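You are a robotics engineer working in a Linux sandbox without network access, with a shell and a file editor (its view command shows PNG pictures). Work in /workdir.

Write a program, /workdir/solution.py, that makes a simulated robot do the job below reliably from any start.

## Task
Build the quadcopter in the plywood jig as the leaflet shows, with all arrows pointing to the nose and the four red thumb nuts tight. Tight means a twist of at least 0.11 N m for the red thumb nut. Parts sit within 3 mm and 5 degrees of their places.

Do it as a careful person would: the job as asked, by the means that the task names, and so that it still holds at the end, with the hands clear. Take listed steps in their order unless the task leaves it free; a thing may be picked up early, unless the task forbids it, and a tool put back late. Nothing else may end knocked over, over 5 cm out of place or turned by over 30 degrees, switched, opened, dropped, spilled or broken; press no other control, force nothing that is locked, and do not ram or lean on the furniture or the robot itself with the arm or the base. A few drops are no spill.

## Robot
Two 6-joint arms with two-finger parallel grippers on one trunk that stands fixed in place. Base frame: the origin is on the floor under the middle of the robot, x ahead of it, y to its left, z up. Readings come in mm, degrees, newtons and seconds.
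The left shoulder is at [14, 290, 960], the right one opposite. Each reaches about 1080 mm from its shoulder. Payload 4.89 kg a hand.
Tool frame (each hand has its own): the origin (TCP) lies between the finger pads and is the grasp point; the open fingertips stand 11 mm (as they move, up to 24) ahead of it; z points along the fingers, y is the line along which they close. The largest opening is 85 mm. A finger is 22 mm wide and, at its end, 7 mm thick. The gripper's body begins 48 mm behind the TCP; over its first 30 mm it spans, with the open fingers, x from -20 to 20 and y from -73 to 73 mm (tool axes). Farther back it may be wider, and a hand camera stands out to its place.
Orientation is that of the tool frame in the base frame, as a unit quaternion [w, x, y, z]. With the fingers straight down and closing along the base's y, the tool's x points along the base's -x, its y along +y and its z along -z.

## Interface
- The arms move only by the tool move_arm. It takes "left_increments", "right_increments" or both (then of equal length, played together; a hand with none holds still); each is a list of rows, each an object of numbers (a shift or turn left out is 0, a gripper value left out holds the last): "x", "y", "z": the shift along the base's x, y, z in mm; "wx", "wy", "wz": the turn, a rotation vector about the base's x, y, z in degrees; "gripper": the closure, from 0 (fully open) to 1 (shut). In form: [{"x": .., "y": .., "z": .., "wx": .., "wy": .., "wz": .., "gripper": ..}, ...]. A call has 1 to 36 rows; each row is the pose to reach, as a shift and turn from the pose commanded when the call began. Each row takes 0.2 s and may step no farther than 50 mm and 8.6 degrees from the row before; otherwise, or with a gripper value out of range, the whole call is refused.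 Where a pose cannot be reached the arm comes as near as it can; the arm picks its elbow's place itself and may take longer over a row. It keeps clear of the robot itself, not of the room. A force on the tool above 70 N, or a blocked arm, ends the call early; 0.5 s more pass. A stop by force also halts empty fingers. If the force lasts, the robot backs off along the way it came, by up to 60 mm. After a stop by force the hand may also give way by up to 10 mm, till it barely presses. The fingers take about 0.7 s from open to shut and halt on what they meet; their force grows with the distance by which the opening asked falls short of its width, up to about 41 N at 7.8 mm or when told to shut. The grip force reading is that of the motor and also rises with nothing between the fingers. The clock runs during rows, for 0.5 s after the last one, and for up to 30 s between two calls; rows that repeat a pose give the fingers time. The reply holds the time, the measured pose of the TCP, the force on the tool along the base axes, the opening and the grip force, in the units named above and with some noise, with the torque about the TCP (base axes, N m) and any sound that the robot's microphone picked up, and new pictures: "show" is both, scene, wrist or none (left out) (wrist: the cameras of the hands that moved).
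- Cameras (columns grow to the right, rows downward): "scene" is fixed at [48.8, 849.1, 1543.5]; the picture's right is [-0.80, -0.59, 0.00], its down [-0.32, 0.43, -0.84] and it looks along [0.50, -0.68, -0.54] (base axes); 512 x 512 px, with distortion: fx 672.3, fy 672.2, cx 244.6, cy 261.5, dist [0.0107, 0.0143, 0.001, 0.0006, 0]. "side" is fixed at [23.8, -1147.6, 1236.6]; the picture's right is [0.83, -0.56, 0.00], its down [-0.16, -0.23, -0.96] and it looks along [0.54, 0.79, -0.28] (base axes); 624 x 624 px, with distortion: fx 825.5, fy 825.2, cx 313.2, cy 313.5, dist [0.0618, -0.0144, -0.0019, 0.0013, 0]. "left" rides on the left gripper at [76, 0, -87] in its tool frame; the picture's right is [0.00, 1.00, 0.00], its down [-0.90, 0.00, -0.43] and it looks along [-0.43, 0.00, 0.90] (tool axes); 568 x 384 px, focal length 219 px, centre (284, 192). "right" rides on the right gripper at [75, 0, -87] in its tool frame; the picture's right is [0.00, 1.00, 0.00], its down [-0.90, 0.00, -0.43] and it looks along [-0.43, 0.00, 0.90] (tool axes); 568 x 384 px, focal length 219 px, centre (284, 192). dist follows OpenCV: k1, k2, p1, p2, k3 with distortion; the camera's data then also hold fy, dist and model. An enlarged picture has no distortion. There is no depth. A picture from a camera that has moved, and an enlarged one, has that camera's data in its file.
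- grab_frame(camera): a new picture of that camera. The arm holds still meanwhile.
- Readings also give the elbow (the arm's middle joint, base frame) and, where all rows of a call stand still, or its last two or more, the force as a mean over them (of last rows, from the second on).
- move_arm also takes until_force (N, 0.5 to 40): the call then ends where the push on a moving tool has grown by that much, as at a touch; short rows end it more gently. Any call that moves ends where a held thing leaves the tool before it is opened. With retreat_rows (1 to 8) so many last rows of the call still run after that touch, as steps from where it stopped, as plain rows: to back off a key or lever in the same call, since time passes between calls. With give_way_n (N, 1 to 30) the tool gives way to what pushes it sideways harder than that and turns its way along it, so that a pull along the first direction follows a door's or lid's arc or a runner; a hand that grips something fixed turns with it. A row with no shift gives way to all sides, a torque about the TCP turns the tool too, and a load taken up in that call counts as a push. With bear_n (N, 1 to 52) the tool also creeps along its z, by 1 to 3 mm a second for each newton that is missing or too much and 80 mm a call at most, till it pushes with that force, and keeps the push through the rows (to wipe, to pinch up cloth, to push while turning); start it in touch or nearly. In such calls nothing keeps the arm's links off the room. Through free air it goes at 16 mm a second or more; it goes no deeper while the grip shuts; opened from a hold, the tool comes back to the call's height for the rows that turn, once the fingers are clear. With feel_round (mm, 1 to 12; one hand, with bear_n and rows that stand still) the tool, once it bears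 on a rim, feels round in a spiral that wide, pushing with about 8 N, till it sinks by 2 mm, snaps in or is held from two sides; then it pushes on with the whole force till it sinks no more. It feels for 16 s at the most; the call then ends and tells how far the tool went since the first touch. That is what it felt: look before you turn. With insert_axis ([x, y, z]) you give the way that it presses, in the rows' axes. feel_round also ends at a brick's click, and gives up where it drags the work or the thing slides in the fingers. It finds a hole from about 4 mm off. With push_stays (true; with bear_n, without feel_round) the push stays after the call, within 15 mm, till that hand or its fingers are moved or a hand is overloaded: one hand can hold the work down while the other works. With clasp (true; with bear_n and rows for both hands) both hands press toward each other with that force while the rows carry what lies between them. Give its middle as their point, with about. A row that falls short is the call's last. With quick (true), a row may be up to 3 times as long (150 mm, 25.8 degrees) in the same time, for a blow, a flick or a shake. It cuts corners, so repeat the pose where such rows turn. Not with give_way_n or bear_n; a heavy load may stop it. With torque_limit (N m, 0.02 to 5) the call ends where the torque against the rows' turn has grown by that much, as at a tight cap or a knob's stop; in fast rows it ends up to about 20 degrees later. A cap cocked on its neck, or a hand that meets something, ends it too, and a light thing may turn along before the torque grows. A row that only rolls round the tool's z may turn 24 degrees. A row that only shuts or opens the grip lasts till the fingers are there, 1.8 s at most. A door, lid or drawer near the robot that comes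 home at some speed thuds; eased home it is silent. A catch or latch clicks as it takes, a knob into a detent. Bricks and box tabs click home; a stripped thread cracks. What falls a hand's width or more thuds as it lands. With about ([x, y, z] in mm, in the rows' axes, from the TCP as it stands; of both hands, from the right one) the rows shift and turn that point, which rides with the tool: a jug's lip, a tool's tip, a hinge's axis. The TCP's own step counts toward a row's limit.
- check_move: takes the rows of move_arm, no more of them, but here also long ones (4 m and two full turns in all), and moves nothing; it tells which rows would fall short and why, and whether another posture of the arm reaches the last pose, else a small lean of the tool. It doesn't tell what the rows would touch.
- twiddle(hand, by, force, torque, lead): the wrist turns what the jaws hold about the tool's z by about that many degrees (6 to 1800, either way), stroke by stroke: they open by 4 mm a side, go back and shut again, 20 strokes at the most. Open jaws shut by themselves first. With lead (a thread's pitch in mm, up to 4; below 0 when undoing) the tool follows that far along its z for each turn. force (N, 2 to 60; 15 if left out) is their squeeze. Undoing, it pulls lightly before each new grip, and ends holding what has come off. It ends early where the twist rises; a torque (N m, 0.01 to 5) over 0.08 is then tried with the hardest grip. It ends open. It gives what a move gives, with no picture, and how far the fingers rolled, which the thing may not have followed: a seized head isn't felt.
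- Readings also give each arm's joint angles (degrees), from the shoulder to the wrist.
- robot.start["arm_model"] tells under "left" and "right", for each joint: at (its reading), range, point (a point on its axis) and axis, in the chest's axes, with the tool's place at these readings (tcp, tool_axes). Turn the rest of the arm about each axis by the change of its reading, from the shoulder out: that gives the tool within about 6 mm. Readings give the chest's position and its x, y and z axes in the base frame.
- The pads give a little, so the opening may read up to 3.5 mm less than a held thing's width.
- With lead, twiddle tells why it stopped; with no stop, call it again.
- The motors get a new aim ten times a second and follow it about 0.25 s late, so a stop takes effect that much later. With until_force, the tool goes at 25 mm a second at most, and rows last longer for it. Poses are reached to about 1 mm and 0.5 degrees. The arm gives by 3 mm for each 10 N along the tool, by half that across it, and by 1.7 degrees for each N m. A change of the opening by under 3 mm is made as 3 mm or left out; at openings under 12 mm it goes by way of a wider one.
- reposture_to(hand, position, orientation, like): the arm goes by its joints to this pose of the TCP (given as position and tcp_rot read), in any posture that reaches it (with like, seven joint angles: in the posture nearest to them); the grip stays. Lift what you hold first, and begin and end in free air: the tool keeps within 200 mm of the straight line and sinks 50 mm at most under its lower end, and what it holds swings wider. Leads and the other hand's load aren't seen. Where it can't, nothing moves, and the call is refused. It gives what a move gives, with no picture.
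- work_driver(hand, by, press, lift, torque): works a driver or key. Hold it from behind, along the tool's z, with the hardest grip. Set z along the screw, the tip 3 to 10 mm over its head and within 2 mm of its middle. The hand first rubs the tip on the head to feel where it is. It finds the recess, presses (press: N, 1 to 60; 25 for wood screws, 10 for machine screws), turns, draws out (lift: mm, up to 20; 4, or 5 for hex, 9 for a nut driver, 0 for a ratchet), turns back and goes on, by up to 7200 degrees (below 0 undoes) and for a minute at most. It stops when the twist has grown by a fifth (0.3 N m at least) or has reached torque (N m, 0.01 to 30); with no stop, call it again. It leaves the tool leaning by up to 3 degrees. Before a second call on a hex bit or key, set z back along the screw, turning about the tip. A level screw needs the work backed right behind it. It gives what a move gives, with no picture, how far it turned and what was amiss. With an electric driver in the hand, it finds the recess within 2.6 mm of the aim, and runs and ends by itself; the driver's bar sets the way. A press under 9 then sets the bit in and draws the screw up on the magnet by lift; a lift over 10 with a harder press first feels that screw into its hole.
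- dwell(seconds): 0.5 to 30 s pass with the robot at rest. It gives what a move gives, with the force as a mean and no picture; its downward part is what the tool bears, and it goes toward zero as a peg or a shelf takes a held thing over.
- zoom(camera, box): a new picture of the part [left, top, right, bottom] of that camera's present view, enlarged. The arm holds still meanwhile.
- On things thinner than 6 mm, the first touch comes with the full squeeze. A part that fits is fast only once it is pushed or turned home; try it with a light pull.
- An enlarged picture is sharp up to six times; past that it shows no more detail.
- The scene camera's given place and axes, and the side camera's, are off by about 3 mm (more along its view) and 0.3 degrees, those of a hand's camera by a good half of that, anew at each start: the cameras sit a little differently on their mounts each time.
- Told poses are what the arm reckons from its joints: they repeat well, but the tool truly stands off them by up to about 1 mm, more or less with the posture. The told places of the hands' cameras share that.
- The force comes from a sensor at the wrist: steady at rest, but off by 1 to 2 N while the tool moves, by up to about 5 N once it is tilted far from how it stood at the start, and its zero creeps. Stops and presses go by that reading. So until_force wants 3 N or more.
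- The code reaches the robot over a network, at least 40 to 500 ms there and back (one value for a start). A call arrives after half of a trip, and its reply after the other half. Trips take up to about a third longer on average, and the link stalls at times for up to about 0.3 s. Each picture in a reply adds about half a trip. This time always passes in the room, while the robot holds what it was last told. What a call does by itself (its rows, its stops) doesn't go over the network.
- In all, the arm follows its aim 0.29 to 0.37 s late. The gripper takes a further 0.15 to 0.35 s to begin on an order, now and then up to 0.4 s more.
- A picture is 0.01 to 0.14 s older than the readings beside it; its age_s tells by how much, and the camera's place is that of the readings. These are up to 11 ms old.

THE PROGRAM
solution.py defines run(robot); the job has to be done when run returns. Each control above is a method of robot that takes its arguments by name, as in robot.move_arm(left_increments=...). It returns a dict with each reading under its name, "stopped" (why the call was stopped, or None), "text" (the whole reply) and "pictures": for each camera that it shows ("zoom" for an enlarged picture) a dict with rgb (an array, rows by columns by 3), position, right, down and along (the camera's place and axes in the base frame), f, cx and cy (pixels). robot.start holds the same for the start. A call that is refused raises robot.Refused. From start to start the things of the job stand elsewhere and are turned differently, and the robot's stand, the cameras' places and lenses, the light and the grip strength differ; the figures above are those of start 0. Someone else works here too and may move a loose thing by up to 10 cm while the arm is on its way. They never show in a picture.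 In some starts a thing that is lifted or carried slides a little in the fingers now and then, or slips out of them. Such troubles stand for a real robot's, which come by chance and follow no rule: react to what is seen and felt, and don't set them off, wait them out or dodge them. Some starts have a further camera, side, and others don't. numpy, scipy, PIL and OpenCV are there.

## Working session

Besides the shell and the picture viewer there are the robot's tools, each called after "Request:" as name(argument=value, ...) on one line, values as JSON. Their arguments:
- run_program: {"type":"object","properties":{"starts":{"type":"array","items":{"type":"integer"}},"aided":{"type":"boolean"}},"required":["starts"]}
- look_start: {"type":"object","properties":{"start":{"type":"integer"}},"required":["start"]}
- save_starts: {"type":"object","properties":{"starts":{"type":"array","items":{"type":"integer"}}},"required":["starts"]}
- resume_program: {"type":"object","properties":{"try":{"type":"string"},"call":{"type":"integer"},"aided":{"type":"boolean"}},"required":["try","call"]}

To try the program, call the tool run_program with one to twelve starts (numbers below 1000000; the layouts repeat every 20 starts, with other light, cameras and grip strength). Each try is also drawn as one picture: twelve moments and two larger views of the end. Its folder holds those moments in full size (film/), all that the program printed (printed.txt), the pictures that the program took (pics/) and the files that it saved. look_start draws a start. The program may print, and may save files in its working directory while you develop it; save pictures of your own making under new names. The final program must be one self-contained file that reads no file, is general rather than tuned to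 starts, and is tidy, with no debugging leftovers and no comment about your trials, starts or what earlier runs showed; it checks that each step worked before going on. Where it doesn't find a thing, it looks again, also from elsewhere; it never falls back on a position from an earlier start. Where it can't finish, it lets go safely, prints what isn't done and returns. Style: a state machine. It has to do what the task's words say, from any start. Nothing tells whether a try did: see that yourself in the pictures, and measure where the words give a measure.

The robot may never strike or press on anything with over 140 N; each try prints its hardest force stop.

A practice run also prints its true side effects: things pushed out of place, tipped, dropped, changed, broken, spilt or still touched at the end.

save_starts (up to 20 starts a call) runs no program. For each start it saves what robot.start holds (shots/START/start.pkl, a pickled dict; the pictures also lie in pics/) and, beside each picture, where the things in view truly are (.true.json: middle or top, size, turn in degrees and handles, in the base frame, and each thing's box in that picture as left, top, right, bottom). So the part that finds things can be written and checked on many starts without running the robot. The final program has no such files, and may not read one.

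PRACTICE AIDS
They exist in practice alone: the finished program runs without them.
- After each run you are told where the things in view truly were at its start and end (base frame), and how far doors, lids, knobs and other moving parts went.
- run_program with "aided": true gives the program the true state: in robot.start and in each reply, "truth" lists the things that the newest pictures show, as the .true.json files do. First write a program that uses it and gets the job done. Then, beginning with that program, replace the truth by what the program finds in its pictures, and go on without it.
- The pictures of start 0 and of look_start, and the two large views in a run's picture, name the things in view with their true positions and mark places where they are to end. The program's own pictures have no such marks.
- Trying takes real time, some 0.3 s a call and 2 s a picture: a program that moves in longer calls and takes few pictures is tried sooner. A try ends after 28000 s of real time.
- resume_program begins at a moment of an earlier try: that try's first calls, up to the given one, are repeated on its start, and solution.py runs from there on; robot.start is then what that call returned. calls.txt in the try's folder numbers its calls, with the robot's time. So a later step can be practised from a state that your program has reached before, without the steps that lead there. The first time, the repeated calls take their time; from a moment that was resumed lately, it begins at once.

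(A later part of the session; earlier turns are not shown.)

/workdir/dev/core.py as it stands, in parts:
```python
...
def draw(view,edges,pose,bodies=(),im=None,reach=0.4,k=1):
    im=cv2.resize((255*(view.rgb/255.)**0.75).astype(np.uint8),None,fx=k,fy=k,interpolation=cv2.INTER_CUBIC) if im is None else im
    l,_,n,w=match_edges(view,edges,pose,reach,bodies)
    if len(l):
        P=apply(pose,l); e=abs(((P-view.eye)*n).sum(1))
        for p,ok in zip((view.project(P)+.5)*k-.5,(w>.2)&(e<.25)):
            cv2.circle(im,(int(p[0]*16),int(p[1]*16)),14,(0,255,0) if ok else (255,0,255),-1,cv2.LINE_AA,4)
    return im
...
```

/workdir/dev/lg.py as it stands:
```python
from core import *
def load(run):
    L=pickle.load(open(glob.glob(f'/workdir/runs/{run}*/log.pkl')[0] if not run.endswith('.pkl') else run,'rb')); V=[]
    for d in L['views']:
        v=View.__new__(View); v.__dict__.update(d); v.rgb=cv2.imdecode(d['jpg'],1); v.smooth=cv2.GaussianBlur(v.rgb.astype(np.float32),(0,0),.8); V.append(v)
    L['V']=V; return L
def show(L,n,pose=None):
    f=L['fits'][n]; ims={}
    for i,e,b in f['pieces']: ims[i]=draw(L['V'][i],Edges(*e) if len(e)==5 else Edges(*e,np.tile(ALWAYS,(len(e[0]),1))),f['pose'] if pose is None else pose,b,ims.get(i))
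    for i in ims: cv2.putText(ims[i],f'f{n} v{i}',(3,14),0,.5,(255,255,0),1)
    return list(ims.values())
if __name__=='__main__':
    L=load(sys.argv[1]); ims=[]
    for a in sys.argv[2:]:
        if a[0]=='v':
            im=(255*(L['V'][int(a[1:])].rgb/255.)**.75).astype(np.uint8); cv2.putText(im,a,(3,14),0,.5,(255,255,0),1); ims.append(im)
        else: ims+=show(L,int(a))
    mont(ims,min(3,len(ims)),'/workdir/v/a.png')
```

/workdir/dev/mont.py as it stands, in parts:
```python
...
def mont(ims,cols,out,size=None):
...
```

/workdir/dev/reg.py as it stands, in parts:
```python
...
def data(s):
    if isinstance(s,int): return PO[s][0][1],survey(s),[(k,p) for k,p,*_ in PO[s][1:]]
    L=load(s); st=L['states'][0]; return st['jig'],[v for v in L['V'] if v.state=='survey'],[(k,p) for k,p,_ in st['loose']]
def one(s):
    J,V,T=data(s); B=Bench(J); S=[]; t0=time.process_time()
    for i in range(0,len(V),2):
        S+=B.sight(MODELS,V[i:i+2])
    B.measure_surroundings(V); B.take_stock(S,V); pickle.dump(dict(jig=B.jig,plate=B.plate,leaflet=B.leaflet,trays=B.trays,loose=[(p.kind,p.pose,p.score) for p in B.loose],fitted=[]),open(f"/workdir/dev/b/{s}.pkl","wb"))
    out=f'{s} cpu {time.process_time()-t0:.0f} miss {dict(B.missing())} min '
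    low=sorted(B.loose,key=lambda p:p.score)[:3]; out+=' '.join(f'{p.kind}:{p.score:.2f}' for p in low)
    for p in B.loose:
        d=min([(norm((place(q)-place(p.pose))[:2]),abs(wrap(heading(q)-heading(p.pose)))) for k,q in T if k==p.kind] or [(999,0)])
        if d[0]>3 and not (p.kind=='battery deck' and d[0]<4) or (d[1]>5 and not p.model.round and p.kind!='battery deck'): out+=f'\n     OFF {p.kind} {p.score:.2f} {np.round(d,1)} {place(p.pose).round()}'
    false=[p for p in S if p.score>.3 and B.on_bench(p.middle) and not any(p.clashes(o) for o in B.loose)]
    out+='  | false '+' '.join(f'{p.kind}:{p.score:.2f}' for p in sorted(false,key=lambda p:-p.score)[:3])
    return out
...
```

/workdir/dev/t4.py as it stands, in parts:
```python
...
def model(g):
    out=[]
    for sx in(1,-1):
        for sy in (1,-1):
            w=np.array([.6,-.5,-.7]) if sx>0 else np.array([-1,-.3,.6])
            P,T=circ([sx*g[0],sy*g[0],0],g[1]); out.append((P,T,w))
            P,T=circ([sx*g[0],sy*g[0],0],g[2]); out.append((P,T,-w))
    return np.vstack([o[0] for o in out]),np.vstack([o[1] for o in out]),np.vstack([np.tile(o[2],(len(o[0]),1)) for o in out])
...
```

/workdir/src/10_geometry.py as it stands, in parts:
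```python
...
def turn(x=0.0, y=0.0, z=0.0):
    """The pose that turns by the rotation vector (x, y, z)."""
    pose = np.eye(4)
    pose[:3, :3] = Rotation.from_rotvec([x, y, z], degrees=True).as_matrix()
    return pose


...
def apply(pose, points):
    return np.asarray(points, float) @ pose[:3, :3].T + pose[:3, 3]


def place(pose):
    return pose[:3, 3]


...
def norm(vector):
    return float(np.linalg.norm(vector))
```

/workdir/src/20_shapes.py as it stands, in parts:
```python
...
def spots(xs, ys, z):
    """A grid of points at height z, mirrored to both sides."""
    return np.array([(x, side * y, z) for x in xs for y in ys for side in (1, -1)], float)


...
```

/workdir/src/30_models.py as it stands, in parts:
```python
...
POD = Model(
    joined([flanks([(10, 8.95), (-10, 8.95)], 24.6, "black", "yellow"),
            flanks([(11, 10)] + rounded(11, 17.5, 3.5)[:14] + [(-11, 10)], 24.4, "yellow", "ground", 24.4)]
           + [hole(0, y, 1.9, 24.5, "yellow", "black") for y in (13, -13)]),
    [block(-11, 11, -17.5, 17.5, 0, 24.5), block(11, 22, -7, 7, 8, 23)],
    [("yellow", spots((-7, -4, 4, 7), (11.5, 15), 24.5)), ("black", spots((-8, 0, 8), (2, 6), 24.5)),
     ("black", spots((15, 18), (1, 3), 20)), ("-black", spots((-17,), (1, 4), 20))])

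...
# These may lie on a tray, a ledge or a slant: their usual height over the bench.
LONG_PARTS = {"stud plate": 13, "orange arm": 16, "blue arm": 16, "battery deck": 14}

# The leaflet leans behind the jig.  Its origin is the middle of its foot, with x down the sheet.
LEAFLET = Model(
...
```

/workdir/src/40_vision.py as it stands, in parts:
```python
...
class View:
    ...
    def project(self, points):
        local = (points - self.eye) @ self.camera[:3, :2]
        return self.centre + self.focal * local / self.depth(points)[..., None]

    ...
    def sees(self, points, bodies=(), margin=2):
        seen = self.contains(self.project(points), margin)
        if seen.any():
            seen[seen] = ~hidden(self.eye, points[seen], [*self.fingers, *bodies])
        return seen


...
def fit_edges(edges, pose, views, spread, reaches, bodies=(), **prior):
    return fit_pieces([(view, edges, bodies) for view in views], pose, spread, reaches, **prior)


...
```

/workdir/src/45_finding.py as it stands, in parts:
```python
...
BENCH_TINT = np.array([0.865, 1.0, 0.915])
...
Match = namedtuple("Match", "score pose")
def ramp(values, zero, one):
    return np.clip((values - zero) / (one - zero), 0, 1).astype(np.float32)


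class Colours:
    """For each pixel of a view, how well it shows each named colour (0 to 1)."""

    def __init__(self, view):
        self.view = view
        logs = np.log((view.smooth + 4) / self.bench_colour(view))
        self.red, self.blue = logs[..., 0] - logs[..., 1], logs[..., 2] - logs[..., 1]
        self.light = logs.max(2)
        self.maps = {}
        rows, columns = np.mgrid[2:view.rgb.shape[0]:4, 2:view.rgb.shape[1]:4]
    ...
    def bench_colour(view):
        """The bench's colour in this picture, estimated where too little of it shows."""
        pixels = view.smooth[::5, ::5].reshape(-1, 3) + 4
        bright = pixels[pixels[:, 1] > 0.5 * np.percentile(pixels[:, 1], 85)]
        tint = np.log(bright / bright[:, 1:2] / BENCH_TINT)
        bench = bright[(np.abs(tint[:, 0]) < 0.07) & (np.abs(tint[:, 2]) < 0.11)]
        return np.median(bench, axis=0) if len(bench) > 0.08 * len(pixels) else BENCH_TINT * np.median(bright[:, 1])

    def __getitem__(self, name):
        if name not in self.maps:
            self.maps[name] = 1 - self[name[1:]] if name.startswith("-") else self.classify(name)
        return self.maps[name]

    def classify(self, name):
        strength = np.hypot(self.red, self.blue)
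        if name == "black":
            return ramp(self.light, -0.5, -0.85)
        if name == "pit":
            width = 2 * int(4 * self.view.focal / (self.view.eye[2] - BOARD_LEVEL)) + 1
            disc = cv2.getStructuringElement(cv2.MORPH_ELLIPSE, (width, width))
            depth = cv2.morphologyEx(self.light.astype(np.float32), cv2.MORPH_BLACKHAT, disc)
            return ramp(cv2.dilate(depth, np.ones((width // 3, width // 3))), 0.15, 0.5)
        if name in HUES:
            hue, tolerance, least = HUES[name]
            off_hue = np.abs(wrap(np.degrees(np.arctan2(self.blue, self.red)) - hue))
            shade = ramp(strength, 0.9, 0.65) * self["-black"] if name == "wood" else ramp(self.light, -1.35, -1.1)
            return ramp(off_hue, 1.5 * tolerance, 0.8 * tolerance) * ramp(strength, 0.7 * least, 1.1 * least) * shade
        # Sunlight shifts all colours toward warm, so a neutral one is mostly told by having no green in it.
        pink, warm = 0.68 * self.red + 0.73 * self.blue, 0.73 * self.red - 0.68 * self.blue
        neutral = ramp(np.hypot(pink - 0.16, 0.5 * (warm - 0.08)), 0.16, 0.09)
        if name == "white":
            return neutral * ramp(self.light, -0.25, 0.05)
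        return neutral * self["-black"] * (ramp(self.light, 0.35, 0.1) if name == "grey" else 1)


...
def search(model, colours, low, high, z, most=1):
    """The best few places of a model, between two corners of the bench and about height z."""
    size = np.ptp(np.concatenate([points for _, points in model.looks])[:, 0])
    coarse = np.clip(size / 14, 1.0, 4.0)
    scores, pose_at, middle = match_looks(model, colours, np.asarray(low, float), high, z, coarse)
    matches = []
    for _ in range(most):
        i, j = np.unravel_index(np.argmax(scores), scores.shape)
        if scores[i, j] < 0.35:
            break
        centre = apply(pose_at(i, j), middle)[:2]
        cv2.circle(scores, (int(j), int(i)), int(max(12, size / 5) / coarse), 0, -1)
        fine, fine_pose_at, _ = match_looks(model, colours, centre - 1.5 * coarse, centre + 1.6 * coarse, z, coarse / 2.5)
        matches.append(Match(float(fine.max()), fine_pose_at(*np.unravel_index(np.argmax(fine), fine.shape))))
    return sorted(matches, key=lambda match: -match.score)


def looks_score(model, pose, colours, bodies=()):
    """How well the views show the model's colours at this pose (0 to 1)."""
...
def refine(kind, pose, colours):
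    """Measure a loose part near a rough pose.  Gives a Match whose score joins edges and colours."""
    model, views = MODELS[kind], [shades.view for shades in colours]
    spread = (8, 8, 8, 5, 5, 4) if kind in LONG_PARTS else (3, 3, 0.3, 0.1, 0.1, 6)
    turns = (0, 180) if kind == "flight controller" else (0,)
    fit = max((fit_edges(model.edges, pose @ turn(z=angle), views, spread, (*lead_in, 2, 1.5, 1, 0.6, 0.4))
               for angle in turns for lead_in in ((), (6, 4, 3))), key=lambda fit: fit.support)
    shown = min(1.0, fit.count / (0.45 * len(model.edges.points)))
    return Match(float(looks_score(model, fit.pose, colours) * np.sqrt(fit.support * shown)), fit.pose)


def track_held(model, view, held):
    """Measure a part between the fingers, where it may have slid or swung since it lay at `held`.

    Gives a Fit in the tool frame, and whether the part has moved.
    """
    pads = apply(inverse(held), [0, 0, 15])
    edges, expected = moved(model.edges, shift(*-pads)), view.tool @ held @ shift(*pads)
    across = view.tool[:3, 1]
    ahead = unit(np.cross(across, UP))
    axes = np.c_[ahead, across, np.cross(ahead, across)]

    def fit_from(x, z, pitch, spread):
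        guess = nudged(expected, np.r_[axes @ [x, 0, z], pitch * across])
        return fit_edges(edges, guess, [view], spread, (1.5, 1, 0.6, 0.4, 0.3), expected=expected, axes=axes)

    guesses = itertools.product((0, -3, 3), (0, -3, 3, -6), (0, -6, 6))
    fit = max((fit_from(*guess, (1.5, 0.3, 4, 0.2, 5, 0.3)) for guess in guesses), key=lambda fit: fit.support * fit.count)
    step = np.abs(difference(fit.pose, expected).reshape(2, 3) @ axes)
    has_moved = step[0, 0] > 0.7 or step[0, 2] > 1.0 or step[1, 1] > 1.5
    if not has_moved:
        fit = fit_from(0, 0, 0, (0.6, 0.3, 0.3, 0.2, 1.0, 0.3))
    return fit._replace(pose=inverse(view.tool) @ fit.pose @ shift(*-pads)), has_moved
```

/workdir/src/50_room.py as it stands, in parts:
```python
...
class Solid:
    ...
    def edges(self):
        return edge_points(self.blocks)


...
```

View /workdir/v/a.png

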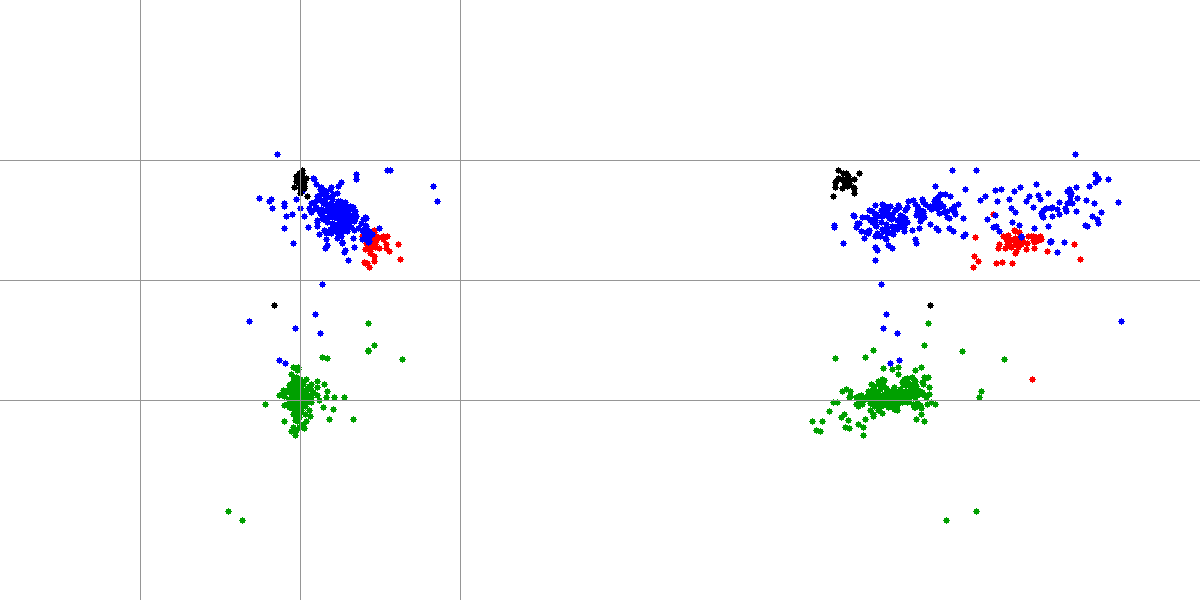

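```bash
cd /workdir && python - <<'E'
p='src/45_finding.py'; s=open(p).read()
s=s.replace('''class Colours:
''','''def casts(red, blue):
    """Colour differences from the bench as pink against green, and warm against cool."""
    return 0.68 * red + 0.73 * blue, 0.73 * red - 0.68 * blue


class Colours:
''')
old=s[s.index("        tint = np.log(bright"):s.index("    def __getitem__")]
s=s.replace(old,'''        pink, warm = casts(*np.log(bright / bright[:, 1:2] / BENCH_TINT).T[::2])
        likely = (np.abs(pink) < 0.12) & (np.abs(warm) < 0.17)
        if likely.sum() < 0.06 * len(pixels):
            return BENCH_TINT * np.median(bright[:, 1])
        return np.median(bright[likely & (pink < np.percentile(pink[likely], 8) + 0.06)], axis=0)

''')
s=s.replace('''        # Sunlight shifts all colours toward warm, so a neutral one is mostly told by having no green in it.
        pink, warm = 0.68 * self.red + 0.73 * self.blue, 0.73 * self.red - 0.68 * self.blue
        neutral = ramp(np.hypot(pink - 0.16, 0.5 * (warm - 0.08)), 0.16, 0.09)
''','''        pink, warm = casts(self.red, self.blue)
        neutral = ramp(np.hypot(pink - 0.16, 0.45 * (warm - 0.07)), 0.13, 0.075)  # sun and shade change the warmth
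''')
old=s[s.index("    turns = (0, 180) if kind =="):s.index("def track_held")]
s=s.replace(old,'''    matches = []
    for angle, lead_in in itertools.product((0, 180) if kind in NEARLY_SYMMETRIC else (0,), ((), (6, 4, 3))):
        fit = fit_edges(model.edges, pose @ turn(z=angle), views, spread, (*lead_in, 2, 1.5, 1, 0.6, 0.4))
        shown = min(1.0, fit.count / (0.45 * len(model.edges.points)))
        matches.append(Match(float(looks_score(model, fit.pose, colours) * np.sqrt(fit.support * shown)), fit.pose))
    return max(matches, key=lambda match: match.score)


''')
open(p,'w').write(s)
p='src/30_models.py'; s=open(p).read()
s=s.replace('''    [("yellow", spots((-7, -4, 4, 7), (11.5, 15), 24.5)), ("black", spots((-8, 0, 8), (2, 6), 24.5)),
     ("black", spots((15, 18), (1, 3), 20)), ("-black", spots((-17,), (1, 4), 20))])''','''    [("yellow", spots((-7, -4, 4, 7), (11.5, 15), 24.5)), ("-yellow", spots((-8, 0, 8), (2, 6), 24.5)),
     ("black", spots((15, 18), (1, 3), 20)), ("-black", np.r_[spots((-17,), (2,), 20), spots((-17,), (2,), 0)])])''')
s=s.replace('''"battery deck": 14}
''','''"battery deck": 14}
NEARLY_SYMMETRIC = {"stud plate", "flight controller", "camera pod"}
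''')
open(p,'w').write(s)
E
cd dev && sed -i "s/        if d\[0\]>3 and not/        if (d[0]>4 and (p.kind!='thumb nut' or p.score<.7)) and not/" reg.py && python t46.py && python reg.py
```

```text
flight controller (255, 0, 0) 57 [[0.11, 0.11, 0.13, 0.14, 0.16], [0.06, 0.08, 0.09, 0.11, 0.12], [0.29, 0.3, 0.47, 0.57, 0.7]]
spacer (0, 0, 255) 234 [[0.03, 0.12, 0.15, 0.18, 0.2], [-0.06, -0.03, 0.04, 0.09, 0.1], [-0.35, -0.18, 0.1, 0.78, 0.83]]
bench (0, 160, 0) 234 [[-0.03, -0.02, 0.0, 0.02, 0.03], [-0.08, -0.02, -0.0, 0.03, 0.07], [-0.38, -0.25, -0.04, 0.1, 0.14]]
battery deck (0, 0, 0) 30 [[0.17, 0.17, 0.18, 0.19, 0.19], [-0.01, -0.01, 0.0, 0.01, 0.05], [-0.29, -0.27, -0.22, -0.15, -0.07]]
0 cpu 17 miss {} min spacer:0.76 video transmitter:0.77 spacer:0.77  | false spacer:0.52 spacer:0.49 spacer:0.45
1 cpu 17 miss {} min video transmitter:0.76 thumb nut:0.81 blue arm:0.83  | false spacer:0.56 spacer:0.51 spacer:0.49
2 cpu 17 miss {} min spacer:0.71 orange arm:0.79 blue arm:0.84  | false spacer:0.56 spacer:0.48 spacer:0.47
3 cpu 16 miss {} min speed controller:0.66 thumb nut:0.78 thumb nut:0.78  | false video transmitter:0.54 spacer:0.48 spacer:0.47
4 cpu 17 miss {} min orange arm:0.69 video transmitter:0.77 stud plate:0.85  | false spacer:0.57 spacer:0.52 spacer:0.51
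5 cpu 17 miss {} min spacer:0.73 thumb nut:0.79 camera pod:0.80
     OFF camera pod 0.80 [4.  0.1] [ 737. -280.  741.]  | false spacer:0.53 spacer:0.53 spacer:0.50
6 cpu 20 miss {} min thumb nut:0.75 spacer:0.79 blue arm:0.83  | false spacer:0.52 spacer:0.50 spacer:0.48
7 cpu 18 miss {} min thumb nut:0.37 spacer:0.79 blue arm:0.81
     OFF thumb nut 0.37 [86.1 44. ] [779. -19. 741.]  | false spacer:0.48 spacer:0.48 spacer:0.44
8 cpu 17 miss {'speed controller': 1} min video transmitter:0.77 stud plate:0.81 blue arm:0.86  | false spacer:0.49 spacer:0.46 spacer:0.45
9 cpu 17 miss {} min flight controller:0.78 spacer:0.82 blue arm:0.84  | false spacer:0.46 spacer:0.45 spacer:0.44
10 cpu 18 miss {} min thumb nut:0.74 video transmitter:0.81 spacer:0.82  | false spacer:0.54 stud plate:0.47 spacer:0.45
11 cpu 17 miss {} min camera pod:0.74 thumb nut:0.76 flight controller:0.80
     OFF camera pod 0.74 [  1.5 179.2] [ 713. -144.  739.]  | false spacer:0.52 spacer:0.47 spacer:0.46
12 cpu 17 miss {} min camera pod:0.82 blue arm:0.82 orange arm:0.84  | false spacer:0.46 spacer:0.46 spacer:0.46
13 cpu 17 miss {} min flight controller:0.76 spacer:0.85 video transmitter:0.85
     OFF orange arm 0.85 [4.1 0. ] [833. 421. 753.]  | false spacer:0.57 spacer:0.49 spacer:0.46
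14 cpu 17 miss {} min video transmitter:0.80 camera pod:0.81 orange arm:0.82  | false video transmitter:0.68 video transmitter:0.62 spacer:0.47
15 cpu 20 miss {} min blue arm:0.76 thumb nut:0.77 spacer:0.81
     OFF orange arm 0.83 [4.9 0.2] [979. 416. 753.]  | false spacer:0.53 spacer:0.45 spacer:0.44
16 cpu 16 miss {} min camera pod:0.76 orange arm:0.78 orange arm:0.79
     OFF orange arm 0.79 [5.2 0.2] [818. 396. 753.]  | false spacer:0.48 spacer:0.47 spacer:0.46
17 cpu 16 miss {} min spacer:0.67 video transmitter:0.69 thumb nut:0.77  | false spacer:0.51 spacer:0.48 spacer:0.47
18 cpu 16 miss {} min blue arm:0.82 blue arm:0.86 orange arm:0.86  | false video transmitter:0.60 spacer:0.52 spacer:0.47
19 cpu 16 miss {} min video transmitter:0.78 thumb nut:0.79 spacer:0.80  | false spacer:0.49 spacer:0.47 spacer:0.47
018_start20 cpu 16 miss {} min spacer:0.81 orange arm:0.82 blue arm:0.85
     OFF camera pod 0.98 [4.7 0.2] [ 626. -199.  740.]  | false spacer:0.61 spacer:0.57 spacer:0.46
018_start22 cpu 16 miss {} min orange arm:0.81 blue arm:0.82 camera pod:0.85  | false spacer:0.54 spacer:0.46 speed controller:0.46
018_start23 cpu 16 miss {} min speed controller:0.66 thumb nut:0.76 blue arm:0.82  | false spacer:0.48 spacer:0.48 spacer:0.47
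018_start24 cpu 15 miss {} min orange arm:0.75 blue arm:0.82 video transmitter:0.83  | false spacer:0.54 spacer:0.48 spacer:0.46
018_start25 cpu 15 miss {} min spacer:0.72 thumb nut:0.79 video transmitter:0.81  | false spacer:0.56 spacer:0.52 spacer:0.51
018_start28 cpu 16 miss {'speed controller': 1} min orange arm:0.80 blue arm:0.84 stud plate:0.85  | false spacer:0.59 spacer:0.54 spacer:0.47
018_start31 cpu 16 miss {} min speed controller:0.82 blue arm:0.83 camera pod:0.84  | false spacer:0.50 spacer:0.49 spacer:0.49
```

```bash
cd /workdir/dev && cat > t47.py <<'E'
from reg import *
ims=[]
def crop(v,p,k,E,w=150):
    im=draw(v,E,p,k=k); x,y=(v.project(apply(p,[3,0,15]))*k).astype(int); return cv2.copyMakeBorder(im,w,w,w,w,0)[y:y+2*w,x:x+2*w].copy()
J,V,T=data(11)
for k,p in T:
    if k=='camera pod':
        for v in V:
            if v.sees(place(p)[None],margin=10)[0]: ims.append(crop(v,p,3,POD.edges))
for r in ('018_start20','018_start22','018_start25','018_start28','018_start31'):
    L=load(r)
    for f in L['fits']:
        if f['kind']=='camera pod' and f['who']=='approach' and len(f['pieces'])==2:
            for i,_,_ in f['pieces']:
                v=L['V'][i]; sc=v.focal/norm(v.eye-place(f['pose'])); ims.append(cv2.resize(crop(v,f['pose'],1,POD.edges,int(32*sc)),(300,300)))
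mont(ims,6,'/workdir/v/a.png')
E
python t47.py
```

```text
(no output)
```

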